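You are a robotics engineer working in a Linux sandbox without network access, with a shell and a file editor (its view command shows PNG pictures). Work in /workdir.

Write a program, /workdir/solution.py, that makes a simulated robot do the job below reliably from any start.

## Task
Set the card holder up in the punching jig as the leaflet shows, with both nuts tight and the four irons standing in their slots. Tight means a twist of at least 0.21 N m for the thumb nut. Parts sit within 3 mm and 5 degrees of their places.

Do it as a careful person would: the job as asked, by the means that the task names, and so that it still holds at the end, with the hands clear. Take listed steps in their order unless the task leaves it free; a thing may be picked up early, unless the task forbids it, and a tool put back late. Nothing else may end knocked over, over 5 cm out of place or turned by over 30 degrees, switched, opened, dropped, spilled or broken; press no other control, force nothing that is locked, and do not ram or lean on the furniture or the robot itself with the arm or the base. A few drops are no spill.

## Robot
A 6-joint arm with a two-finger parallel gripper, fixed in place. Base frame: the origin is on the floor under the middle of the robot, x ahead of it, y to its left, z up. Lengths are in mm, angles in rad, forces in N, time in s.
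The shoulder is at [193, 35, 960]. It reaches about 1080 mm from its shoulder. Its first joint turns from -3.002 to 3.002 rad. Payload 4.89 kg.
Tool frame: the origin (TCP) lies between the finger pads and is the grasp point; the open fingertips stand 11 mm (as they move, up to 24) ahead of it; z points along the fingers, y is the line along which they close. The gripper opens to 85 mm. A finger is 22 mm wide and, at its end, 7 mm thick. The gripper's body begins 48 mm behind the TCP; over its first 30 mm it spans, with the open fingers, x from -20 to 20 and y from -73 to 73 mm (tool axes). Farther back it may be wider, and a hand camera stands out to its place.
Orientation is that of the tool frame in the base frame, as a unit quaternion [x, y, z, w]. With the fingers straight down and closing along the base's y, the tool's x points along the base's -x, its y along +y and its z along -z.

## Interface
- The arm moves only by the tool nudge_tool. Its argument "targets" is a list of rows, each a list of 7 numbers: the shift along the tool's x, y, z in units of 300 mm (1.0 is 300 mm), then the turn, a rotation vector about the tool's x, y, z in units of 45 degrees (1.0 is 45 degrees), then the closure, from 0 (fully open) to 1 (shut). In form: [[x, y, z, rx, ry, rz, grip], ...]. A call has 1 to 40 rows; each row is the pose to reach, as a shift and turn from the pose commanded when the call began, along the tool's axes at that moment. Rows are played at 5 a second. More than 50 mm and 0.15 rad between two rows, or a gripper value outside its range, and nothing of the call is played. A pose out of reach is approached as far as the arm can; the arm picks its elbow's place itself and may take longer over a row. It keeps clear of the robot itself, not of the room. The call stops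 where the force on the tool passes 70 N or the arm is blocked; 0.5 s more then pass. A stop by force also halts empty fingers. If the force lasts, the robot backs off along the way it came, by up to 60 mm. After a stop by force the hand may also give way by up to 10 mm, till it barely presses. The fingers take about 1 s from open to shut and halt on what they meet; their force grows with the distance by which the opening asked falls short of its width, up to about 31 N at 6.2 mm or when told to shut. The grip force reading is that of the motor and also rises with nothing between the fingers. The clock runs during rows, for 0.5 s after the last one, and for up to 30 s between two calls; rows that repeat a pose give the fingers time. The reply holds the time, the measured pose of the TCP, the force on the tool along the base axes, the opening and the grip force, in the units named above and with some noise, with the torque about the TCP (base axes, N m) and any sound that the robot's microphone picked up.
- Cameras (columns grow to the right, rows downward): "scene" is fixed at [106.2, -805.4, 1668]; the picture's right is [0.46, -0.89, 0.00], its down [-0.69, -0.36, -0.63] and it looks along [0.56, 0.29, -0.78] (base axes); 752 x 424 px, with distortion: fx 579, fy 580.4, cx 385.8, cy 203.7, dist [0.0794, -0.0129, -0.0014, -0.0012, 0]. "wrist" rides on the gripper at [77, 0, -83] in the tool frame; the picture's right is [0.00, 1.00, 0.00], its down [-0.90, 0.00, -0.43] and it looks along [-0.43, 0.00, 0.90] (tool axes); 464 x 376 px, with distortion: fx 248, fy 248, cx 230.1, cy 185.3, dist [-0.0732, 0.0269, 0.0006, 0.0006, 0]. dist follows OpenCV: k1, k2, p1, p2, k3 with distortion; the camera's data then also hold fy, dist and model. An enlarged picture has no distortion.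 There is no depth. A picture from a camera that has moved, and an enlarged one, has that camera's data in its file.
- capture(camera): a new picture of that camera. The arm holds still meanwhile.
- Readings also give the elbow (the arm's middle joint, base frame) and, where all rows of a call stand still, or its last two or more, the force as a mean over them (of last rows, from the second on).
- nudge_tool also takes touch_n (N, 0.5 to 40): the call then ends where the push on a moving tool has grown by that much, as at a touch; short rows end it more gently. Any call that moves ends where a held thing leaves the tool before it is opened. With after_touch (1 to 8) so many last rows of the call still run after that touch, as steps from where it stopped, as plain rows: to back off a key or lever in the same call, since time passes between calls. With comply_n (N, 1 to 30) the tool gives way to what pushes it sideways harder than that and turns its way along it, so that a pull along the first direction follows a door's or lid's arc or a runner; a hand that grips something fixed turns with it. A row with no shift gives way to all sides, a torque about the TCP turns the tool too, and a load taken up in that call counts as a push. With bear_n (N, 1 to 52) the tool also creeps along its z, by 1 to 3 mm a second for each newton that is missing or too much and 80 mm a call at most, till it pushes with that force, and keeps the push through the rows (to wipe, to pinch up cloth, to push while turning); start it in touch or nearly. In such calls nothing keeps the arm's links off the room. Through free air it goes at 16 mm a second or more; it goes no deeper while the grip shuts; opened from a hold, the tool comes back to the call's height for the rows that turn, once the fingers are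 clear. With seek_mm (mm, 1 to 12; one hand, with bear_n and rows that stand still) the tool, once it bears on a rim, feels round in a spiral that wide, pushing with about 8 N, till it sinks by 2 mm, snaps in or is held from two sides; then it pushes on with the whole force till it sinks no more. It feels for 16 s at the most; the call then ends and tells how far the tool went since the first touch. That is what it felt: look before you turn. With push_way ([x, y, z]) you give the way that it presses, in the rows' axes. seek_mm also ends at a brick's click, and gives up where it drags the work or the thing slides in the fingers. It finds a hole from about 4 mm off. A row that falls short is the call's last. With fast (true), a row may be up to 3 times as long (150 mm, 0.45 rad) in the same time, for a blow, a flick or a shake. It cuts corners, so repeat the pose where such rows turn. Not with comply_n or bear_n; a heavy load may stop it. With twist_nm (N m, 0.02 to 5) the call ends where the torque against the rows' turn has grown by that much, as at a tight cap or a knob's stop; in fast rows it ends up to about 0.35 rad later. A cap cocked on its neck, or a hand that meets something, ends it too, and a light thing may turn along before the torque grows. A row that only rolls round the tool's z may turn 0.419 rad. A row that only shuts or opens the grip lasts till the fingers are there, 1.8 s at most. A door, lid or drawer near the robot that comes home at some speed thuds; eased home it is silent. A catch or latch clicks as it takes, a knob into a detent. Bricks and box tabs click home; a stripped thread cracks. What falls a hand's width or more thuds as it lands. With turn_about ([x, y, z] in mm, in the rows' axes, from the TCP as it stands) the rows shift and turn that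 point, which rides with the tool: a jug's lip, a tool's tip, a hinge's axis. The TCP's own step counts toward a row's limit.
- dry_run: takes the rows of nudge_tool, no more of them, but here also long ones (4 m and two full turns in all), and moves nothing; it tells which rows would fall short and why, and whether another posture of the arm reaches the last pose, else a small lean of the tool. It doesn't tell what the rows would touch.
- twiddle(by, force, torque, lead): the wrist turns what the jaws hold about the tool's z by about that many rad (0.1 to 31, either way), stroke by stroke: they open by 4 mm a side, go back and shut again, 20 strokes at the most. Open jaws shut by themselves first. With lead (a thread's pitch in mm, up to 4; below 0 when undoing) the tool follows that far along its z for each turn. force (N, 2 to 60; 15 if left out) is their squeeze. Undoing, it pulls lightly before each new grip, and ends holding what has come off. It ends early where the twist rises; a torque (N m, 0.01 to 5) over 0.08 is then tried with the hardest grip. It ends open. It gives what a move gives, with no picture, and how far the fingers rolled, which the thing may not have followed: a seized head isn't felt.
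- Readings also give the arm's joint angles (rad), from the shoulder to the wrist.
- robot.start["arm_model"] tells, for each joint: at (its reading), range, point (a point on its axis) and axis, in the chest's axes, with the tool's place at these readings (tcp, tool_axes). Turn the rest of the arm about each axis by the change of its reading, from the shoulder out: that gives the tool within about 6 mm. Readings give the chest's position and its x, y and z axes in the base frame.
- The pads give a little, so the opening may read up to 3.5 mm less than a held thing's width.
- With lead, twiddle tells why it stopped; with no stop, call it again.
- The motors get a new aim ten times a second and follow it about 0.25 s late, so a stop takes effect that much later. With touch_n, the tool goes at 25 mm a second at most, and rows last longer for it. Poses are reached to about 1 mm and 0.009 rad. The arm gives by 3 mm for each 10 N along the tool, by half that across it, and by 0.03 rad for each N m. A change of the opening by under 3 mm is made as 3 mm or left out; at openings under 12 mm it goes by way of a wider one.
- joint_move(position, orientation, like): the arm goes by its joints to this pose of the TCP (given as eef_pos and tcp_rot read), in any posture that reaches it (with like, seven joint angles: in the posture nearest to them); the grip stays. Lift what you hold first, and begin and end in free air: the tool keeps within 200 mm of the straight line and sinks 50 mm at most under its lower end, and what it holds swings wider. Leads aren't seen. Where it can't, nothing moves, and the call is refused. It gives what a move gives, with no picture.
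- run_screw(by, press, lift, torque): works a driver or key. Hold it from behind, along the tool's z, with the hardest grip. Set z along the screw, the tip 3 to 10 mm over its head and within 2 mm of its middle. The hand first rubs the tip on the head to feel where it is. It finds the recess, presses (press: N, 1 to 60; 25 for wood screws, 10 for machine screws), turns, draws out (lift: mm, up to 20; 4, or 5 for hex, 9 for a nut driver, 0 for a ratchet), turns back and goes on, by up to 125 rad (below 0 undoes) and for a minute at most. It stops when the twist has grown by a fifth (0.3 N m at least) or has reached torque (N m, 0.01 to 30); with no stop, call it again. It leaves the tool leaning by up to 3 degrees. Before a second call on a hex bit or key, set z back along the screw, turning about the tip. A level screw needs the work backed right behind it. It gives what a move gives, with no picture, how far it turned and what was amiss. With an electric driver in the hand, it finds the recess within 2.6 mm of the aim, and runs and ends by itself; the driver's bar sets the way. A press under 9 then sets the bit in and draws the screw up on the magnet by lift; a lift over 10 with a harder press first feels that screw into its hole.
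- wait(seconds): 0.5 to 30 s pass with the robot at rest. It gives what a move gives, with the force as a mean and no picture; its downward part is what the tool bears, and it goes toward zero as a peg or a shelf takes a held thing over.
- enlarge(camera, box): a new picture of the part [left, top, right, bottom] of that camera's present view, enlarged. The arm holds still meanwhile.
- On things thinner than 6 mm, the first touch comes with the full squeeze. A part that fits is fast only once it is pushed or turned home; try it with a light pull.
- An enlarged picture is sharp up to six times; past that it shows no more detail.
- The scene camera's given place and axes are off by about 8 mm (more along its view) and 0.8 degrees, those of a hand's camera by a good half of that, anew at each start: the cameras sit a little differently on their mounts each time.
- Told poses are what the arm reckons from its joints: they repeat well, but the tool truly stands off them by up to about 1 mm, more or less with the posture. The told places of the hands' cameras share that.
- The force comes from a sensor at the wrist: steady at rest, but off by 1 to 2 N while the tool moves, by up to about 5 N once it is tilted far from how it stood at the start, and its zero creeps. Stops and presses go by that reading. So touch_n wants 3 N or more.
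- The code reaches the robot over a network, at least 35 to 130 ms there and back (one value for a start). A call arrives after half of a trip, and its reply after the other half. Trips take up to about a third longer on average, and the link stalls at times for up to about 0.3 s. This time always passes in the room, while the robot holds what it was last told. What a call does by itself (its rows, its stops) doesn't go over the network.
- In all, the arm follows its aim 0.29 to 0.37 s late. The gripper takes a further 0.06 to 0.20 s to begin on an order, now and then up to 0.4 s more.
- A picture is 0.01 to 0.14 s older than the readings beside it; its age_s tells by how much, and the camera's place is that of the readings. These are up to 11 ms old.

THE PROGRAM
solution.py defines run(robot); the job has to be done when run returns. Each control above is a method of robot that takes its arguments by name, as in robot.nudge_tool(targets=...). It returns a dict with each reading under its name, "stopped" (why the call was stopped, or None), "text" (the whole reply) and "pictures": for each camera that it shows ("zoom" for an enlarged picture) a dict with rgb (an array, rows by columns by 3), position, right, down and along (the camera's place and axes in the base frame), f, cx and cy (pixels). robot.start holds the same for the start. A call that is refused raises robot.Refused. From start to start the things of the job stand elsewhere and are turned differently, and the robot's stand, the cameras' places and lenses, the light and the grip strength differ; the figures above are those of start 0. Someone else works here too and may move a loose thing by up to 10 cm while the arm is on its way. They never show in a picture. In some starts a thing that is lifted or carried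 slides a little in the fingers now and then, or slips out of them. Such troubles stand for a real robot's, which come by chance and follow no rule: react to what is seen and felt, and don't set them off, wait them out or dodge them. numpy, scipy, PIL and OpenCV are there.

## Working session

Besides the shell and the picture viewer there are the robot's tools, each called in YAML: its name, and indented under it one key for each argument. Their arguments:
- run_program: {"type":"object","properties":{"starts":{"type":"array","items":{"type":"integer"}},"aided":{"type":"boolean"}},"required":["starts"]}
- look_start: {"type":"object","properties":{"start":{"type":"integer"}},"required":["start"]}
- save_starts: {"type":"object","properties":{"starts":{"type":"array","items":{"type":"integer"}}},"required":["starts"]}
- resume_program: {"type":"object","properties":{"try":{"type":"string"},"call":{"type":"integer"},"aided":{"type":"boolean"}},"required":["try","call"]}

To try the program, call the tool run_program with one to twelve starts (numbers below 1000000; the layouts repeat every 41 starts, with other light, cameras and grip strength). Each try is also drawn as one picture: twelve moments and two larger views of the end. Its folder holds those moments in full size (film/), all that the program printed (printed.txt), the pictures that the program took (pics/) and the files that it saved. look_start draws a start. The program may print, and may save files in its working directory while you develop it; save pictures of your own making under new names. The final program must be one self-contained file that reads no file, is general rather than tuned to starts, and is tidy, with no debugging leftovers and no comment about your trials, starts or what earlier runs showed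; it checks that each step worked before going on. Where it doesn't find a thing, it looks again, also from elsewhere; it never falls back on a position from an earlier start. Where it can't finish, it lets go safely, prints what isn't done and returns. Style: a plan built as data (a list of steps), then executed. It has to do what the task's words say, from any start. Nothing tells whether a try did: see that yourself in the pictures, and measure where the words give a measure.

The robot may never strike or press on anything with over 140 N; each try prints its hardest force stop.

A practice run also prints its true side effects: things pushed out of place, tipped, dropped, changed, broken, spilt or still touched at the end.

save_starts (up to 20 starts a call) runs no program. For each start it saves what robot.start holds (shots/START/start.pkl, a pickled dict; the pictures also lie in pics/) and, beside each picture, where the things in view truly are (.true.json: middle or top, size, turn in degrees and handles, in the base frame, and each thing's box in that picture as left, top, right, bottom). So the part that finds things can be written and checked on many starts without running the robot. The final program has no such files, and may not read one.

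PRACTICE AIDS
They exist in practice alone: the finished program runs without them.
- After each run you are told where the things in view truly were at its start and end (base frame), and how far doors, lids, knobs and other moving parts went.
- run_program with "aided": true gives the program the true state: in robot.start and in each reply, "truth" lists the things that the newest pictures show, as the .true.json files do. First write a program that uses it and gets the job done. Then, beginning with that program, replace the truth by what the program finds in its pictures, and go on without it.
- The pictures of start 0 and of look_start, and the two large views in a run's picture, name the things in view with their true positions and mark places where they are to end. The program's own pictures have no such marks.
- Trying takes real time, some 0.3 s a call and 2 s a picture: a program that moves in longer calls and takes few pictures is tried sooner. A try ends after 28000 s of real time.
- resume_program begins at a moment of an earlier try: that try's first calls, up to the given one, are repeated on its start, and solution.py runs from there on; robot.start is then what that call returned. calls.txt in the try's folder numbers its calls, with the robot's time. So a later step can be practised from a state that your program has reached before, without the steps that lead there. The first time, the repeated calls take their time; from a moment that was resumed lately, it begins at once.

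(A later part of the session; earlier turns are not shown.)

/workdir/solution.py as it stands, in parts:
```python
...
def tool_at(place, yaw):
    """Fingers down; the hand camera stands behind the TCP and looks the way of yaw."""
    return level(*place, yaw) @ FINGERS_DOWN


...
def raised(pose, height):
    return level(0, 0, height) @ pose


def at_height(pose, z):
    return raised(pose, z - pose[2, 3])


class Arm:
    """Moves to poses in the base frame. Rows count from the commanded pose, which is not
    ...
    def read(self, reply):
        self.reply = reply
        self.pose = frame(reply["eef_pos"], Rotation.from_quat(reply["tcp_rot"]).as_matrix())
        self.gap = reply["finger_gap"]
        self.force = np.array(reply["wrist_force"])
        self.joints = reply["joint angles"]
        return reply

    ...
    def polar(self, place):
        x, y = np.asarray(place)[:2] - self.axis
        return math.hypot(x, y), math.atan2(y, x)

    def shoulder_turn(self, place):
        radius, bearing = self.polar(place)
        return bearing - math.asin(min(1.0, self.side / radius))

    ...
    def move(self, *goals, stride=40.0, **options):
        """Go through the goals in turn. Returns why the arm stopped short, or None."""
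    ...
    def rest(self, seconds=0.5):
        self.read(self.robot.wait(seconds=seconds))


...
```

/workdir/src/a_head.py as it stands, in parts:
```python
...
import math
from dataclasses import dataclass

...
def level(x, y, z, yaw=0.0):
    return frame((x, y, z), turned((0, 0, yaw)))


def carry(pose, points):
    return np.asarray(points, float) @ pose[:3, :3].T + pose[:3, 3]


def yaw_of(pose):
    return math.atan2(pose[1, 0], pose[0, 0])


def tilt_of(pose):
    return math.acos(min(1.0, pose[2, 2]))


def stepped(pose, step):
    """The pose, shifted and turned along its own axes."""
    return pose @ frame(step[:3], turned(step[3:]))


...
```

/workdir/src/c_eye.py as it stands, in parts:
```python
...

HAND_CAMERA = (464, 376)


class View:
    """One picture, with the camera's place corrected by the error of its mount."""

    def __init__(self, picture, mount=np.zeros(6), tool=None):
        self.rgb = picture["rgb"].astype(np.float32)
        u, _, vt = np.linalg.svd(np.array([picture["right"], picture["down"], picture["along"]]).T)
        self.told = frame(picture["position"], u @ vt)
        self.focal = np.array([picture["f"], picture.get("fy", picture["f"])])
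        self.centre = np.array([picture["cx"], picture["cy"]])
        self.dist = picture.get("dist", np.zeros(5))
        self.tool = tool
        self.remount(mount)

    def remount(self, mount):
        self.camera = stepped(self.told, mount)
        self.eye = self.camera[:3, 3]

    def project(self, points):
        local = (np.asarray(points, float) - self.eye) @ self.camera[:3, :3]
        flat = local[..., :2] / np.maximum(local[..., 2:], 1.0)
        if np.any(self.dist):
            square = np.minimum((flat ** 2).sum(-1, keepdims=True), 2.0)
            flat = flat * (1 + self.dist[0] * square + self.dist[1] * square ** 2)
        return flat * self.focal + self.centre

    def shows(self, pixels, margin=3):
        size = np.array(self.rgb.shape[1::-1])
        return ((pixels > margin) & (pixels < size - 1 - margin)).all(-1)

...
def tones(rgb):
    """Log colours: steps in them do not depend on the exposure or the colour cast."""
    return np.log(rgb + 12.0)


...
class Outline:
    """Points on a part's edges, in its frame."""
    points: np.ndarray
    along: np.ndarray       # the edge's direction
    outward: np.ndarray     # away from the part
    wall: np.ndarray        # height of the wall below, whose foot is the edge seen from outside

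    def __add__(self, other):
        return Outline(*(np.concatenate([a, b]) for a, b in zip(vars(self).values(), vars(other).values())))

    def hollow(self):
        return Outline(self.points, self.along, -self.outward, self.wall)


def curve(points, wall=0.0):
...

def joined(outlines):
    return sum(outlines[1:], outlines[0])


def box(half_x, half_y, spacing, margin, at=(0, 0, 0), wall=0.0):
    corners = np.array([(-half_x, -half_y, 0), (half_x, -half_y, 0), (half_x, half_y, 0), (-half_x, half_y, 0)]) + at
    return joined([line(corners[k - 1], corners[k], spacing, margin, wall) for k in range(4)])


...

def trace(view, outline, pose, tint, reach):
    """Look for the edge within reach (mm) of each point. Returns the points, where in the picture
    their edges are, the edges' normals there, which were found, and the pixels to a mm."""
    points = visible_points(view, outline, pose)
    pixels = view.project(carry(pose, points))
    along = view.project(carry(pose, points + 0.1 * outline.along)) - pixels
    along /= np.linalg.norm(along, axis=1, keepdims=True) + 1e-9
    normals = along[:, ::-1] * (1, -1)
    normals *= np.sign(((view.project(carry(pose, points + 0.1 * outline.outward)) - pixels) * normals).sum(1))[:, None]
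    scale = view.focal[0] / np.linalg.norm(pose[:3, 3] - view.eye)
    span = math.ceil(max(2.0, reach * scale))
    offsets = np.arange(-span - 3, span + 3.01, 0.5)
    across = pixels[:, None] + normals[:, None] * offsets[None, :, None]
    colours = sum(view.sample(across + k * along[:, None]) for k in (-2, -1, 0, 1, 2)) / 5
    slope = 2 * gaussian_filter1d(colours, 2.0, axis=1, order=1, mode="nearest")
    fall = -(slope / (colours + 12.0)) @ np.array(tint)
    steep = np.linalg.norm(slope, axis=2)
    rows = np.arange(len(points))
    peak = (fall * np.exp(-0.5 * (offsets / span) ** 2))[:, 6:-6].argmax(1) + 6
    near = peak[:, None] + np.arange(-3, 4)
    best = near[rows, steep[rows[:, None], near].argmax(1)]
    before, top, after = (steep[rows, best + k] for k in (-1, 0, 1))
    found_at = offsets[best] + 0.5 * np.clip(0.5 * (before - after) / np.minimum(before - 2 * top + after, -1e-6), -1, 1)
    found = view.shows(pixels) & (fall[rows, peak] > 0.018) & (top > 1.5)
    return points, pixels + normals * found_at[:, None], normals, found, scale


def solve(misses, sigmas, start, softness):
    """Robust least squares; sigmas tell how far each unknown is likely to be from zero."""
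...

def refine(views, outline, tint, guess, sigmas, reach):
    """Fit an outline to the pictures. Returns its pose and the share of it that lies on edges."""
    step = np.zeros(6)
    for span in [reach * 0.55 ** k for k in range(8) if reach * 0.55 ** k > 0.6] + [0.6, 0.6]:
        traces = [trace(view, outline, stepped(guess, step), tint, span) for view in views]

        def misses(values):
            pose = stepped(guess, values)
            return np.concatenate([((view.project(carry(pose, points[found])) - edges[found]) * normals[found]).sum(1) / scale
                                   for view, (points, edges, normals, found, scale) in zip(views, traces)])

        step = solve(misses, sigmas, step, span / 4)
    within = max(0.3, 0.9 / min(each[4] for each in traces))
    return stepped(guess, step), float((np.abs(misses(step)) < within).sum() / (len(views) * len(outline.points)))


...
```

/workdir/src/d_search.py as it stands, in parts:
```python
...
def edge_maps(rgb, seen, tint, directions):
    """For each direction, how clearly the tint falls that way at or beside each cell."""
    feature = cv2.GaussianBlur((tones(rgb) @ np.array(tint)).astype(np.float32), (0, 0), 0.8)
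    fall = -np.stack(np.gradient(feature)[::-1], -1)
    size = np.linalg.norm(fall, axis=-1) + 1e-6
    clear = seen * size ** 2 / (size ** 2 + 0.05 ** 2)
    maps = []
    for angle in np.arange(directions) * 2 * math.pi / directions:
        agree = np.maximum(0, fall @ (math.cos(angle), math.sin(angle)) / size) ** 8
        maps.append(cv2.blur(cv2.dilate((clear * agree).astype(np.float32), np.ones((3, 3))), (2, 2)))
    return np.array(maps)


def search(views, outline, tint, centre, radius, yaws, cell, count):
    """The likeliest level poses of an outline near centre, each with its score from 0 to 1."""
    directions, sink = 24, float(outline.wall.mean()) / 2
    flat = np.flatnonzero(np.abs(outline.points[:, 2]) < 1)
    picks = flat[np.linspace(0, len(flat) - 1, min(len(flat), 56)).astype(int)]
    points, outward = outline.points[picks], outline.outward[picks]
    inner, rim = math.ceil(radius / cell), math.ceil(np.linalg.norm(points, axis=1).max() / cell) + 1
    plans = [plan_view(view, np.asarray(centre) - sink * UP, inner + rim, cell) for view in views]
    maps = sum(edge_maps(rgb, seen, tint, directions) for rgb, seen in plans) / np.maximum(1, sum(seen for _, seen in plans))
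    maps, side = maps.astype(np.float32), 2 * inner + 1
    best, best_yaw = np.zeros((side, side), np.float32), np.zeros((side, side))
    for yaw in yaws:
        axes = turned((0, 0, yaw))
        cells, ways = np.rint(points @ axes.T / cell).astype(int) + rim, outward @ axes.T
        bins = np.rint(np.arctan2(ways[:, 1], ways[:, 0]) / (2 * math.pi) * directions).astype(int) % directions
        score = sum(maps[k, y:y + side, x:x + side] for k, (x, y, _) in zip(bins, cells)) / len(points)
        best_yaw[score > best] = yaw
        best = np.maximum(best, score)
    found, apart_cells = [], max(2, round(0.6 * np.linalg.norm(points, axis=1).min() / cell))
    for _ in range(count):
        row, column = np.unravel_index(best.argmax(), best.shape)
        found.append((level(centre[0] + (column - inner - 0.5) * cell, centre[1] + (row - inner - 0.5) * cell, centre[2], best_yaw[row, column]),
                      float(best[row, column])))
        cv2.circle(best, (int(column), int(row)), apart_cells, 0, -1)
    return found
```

View /workdir/tmp/m.png

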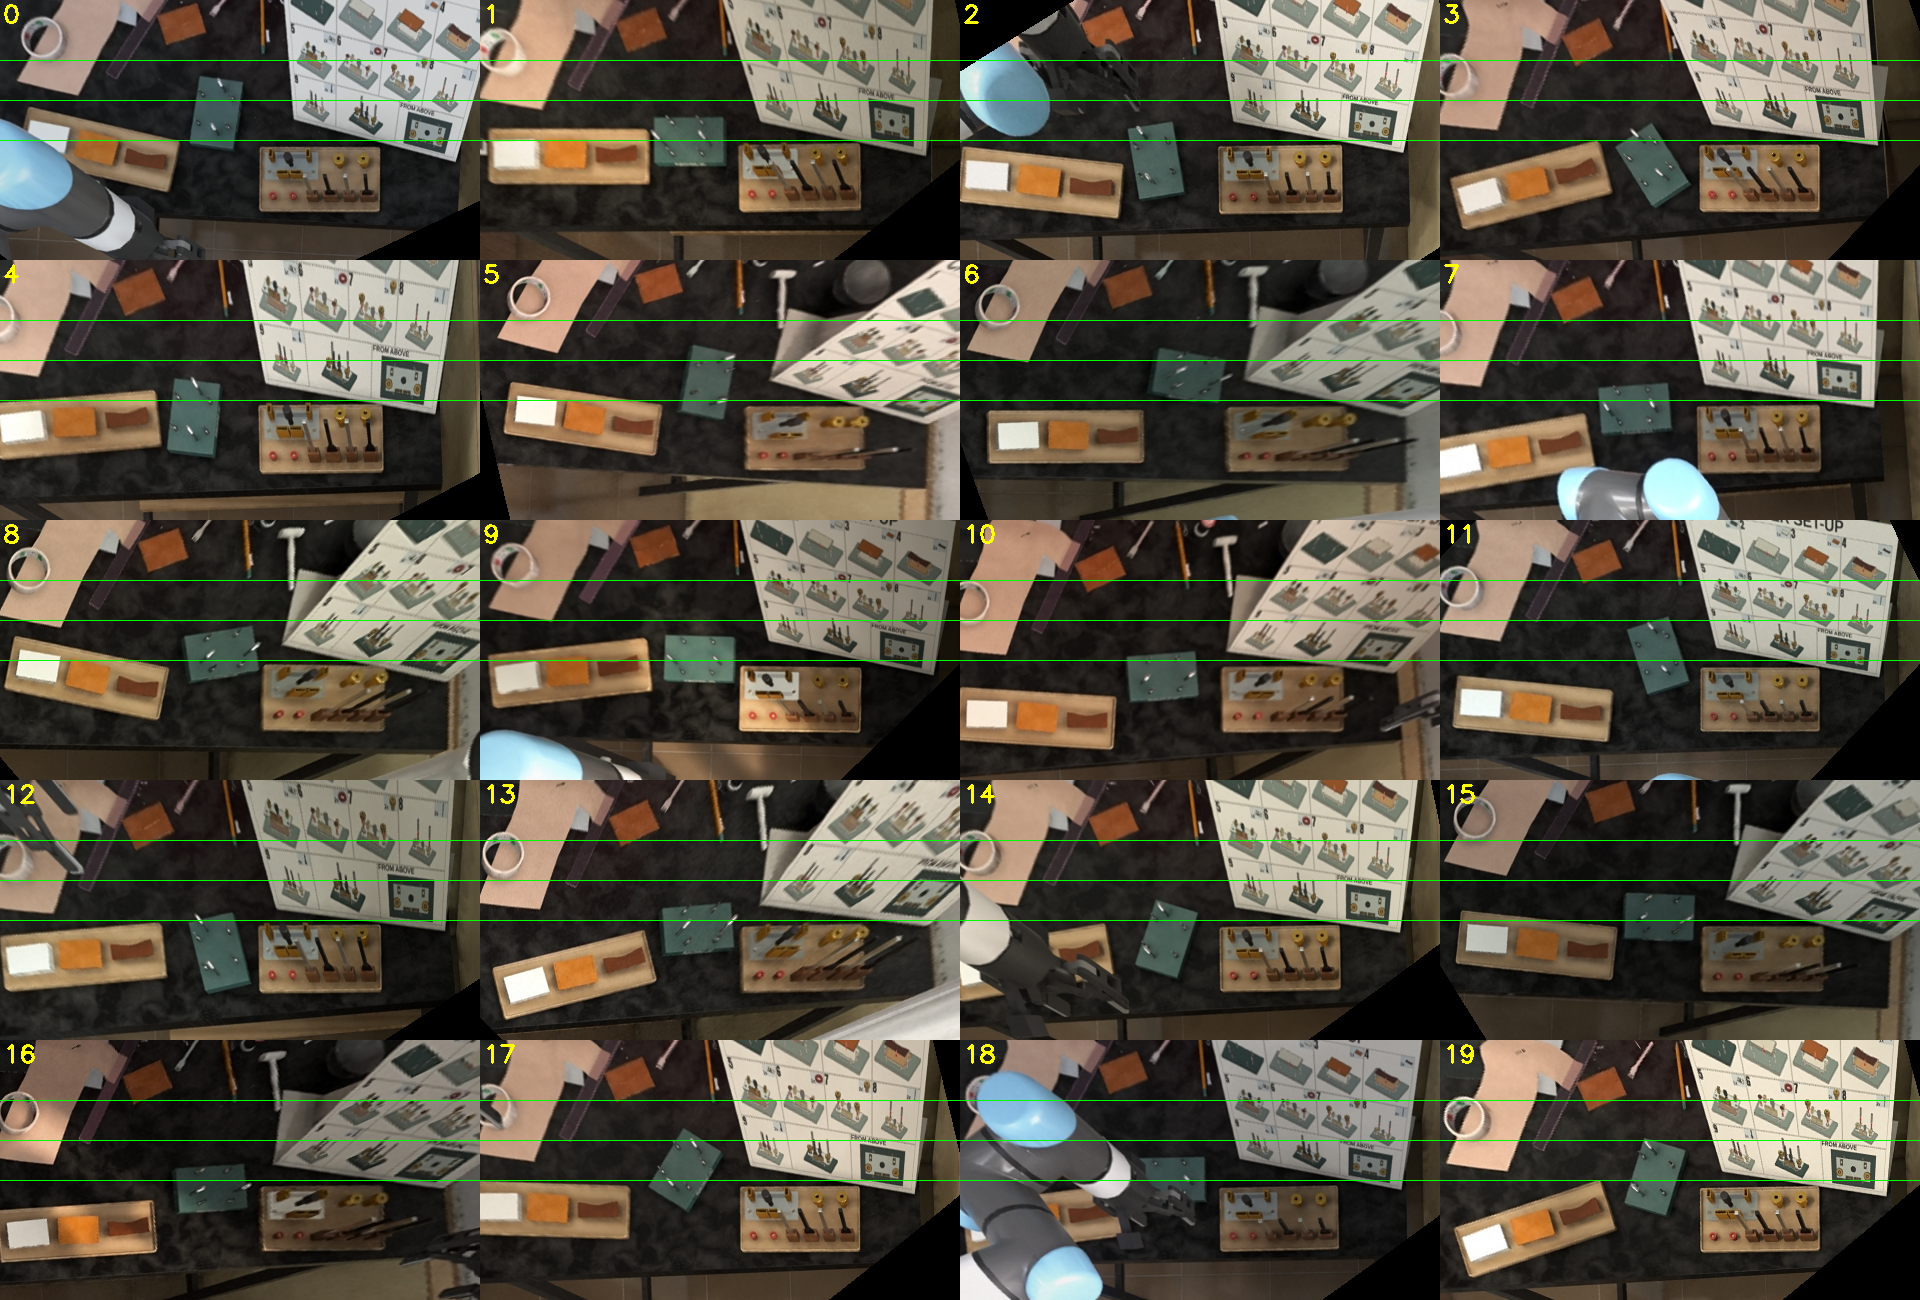

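```bash
cd /workdir && python3 - <<'E'
import re
s=open('src/c_eye.py').read()
s=s.replace('''HAND_CAMERA = (464, 376)


''','''
''')
s=s.replace("def trace(view, outline, pose, tint, reach):","def trace(view, outline, pose, reach):")
s=s.replace("    fall = -(slope / (colours + 12.0)) @ np.array(tint)\n","    fall = (-(slope / (colours + 12.0)) @ outline.tints.T).max(2)\n")
s=s.replace('''    wall: np.ndarray        # height of the wall below, whose foot is the edge seen from outside

    def __add__(self, other):
        return Outline(*(np.concatenate([a, b]) for a, b in zip(vars(self).values(), vars(other).values())))

    def hollow(self):
        return Outline(self.points, self.along, -self.outward, self.wall)
''','''    wall: np.ndarray        # height of the wall below, whose foot is the edge seen from outside
    tints: np.ndarray = None    # mixes of log colours, one of which falls across the edge

    def hollow(self):
        return replace(self, outward=-self.outward)

    def tinted(self, *tints):
        return replace(self, tints=np.array(tints, float))
''')
s=s.replace('''def joined(outlines):
    return sum(outlines[1:], outlines[0])
''','''def joined(outlines):
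    return Outline(*(np.concatenate([getattr(each, name) for each in outlines]) for name in ("points", "along", "outward", "wall")))
''')
i=s.index("def refine(")
s=s[:i]+'''def edge_misses(views, traces, pose):
    """How far (mm) the traced edges lie from where the pose puts them."""
    return np.concatenate([((view.project(carry(pose, points[found])) - edges[found]) * normals[found]).sum(1) / scale
                           for view, (points, edges, normals, found, scale) in zip(views, traces)])


def agreement(views, outline, traces, pose):
    """The share of the outline that lies on edges, among the edges of the direction that fares worst."""
    within = max(0.35, 0.9 / min(each[4] for each in traces))
    ways = np.concatenate([outline.outward[each[3], :2] for each in traces])[np.abs(edge_misses(views, traces, pose)) < within]
    shown = np.concatenate([outline.outward[view.shows(each[1]), :2] for view, each in zip(views, traces)])
    whole = shown.T @ shown + 0.05 * outline.outward[:, :2].T @ outline.outward[:, :2] + 1e-6 * np.eye(2)
    return float(np.linalg.eigvals(np.linalg.solve(whole, ways.T @ ways)).real.min())


def refine(views, outline, guess, sigmas, reach):
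    """Fit an outline to the pictures. Returns its pose and how well it agrees with them."""
    step = np.zeros(6)
    for span in [reach * 0.55 ** k for k in range(8) if reach * 0.55 ** k > 0.6] + [0.6, 0.6]:
        traces = [trace(view, outline, stepped(guess, step), span) for view in views]
        step = solve(lambda values: edge_misses(views, traces, stepped(guess, values)), sigmas, step, span / 4)
    return stepped(guess, step), agreement(views, outline, traces, stepped(guess, step))


def calibrate(views, outline, guess):
    """Find the error of the hand camera's mount, and the pose of a level part that all the views show."""
    values = np.zeros(9)

    def posed(values):
        for view in views:
            view.remount(values[:6])
        return stepped(guess, np.r_[values[6:8], 0, 0, 0, values[8]])

    for span in (9, 6, 3.5, 2, 1, 0.7):
        traces = [trace(view, outline, posed(values), span) for view in views]
        values = solve(lambda values: edge_misses(views, traces, posed(values)), [4] * 3 + [0.01] * 3 + [10, 10, 0.05], values, span / 4)
    return values[:6], posed(values), agreement(views, outline, traces, posed(values))
'''
s=s.replace('''    def __init__(self, picture, mount=np.zeros(6), tool=None):''','''    def __init__(self, picture, mount=np.zeros(6)):''').replace("        self.tool = tool\n","")
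open('src/c_eye.py','w').write(s)
s=open('src/a_head.py').read()
s=s.replace("from dataclasses import dataclass","from dataclasses import dataclass, replace")
open('src/a_head.py','w').write(s)
s=open('src/d_search.py').read()
s=s.replace("def search(views, outline, tint, centre","def search(views, outline, centre")
s=s.replace("    maps = sum(edge_maps(rgb, seen, tint, directions) for rgb, seen in plans) / np.maximum(1, sum(seen for _, seen in plans))\n    maps, side = maps.astype(np.float32), 2 * inner + 1\n",
"    maps = sum(np.max([edge_maps(rgb, seen, tint, directions) for tint in outline.tints], axis=0) for rgb, seen in plans)\n    maps, side = maps / np.maximum(1, sum(seen for _, seen in plans)).astype(np.float32), 2 * inner + 1\n")
s=s.replace("tones(rgb) @ np.array(tint)","tones(rgb) @ tint")
open('src/d_search.py','w').write(s)
E
cat > dev/u1.py <<'E'


import pickle,time
JIGO=box(84.9,54.9,4,5,wall=13).tinted((-1,1.1,0))
LT=box(195,65,8,12,wall=11).tinted((.5,0,0)); IT=box(150,80,8,12,wall=11).tinted((.5,0,0))
def show(p): return '[%.2f %.2f %.2f | %.2f tilt %.2f]'%(*p[:3,3],math.degrees(yaw_of(p)),math.degrees(tilt_of(p)))
def run(robot):
    a=Arm(robot); mount=np.zeros(6); data={'truth':{}}
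    lens=View(robot.start['pictures']['wrist']); lens_pose=a.pose
    def look(tag,points=None):
        size=np.array([464,376]); b=[0,0,464,376]
        if points is not None:
            lens.remount(mount); px=lens.project(carry(lens_pose@np.linalg.inv(a.pose),points)); lo,hi=px.min(0)-8,px.max(0)+8
            half=size/2/np.clip((size/(hi-lo)).min(),1,6); c=np.clip((lo+hi)/2,half,size-half); b=[int(v) for v in np.r_[c-half,c+half]]
        r=robot.enlarge(camera='wrist',box=b); data.setdefault(tag,[]).append(r['pictures']['zoom'])
        for t in r.get('truth') or []: data['truth'][t['name']+str(np.round(t['centre'][:2],-1))]=t
        return View(r['pictures']['zoom'],mount)
    def go(t):
        top=max(a.aim[2,3],t[2,3]); a.move(at_height(a.aim,top),at_height(t,top),t)
    def facing(P):
        y=yaw_of(P)+math.pi/2; return y if math.cos(y-a.polar(P[:3,3])[1])>0 else y+math.pi
    sv=View(robot.start['pictures']['scene'])
    I=search([sv],IT,np.array([550,0,762]),750,np.arange(0,math.pi,0.04),5,1)[0][0]
    go(tool_at((*I[:2,3],1010),facing(I)))
    v=look('iron0'); I=search([v],IT,I[:3,3],100,yaw_of(I)+np.arange(-.2,.2,.03),3,1)[0]; print('iron tray',show(I[0]),I[1]); I=I[0]
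    sv=View(robot.capture(camera='scene')['pictures']['scene'])
    J=search([sv],JIGO,np.array([550,0,764]),750,np.arange(0,math.pi,0.04),5,1)[0][0]
    L=search([sv],LT,np.array([550,0,762]),750,np.arange(0,math.pi,0.04),5,1)[0][0]
    go(tool_at((*J[:2,3],1000),a.shoulder_turn(J[:3,3])))
    v=look('jig0'); J,sc=search([v],JIGO,J[:3,3],100,np.arange(0,math.pi,0.04),3,1)[0]
    J1,sh=refine([v],JIGO,J,[5,5,20,0,0,.05],5); print('jig',sc,show(J1),sh)
    J,sh=refine([v],JIGO,J,[5,5,0,0,0,.05],5)
    views=[]; base=a.shoulder_turn(J[:3,3])
    for turn,z in ((0,940),(1.2,890),(0,860),(-1.2,920),(-2.0,890)):
        t=tool_at((*J[:2,3],z),base+turn)@level(-15,0,0); a.move(t); views.append(look('cal',carry(J,JIGO.points)))
    mount,J,sh=calibrate(views,JIGO,J); print('cal',np.round(mount,4),show(J),sh); data['mount']=mount; data['J']=J
    a.opening=0
    for k in range(2):
        t=tool_at((*J[:2,3],764+24+12),base); a.move(at_height(t,a.aim[2,3]),t); a.rest()
        why=a.move(raised(t,-20),stride=1.5,touch_n=3+2*k); z=a.pose[2,3]; f=a.force; a.rest(); print('touch',round(z-24,2),f,round(a.pose[2,3]-24,2),a.force,a.gap)
        a.move(raised(a.aim,15))
    a.opening=85
    for tag,T,O in (('leather',L,LT),('iron',I,IT)):
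        if tag=='leather':
            go(tool_at((*T[:2,3],1000),facing(T)))
            v=look(tag+'0'); T,sc=search([v],O,T[:3,3],100,yaw_of(T)+np.arange(-.2,.2,.03),3,1)[0]
            T,sh=refine([v],O,T,[5,5,0,0,0,.05],5); print(tag,sc,show(T),sh)
        data[tag+'T']=T
        for s in (-1,1):
            go(tool_at((*T[:2,3],960),facing(T))@level(-5,55*s,0)); look(tag)
    pickle.dump(data,open('data.pkl','wb'))
E
cat src/[abcd]_*.py dev/u1.py > solution.py
```

```text
(no output)
```

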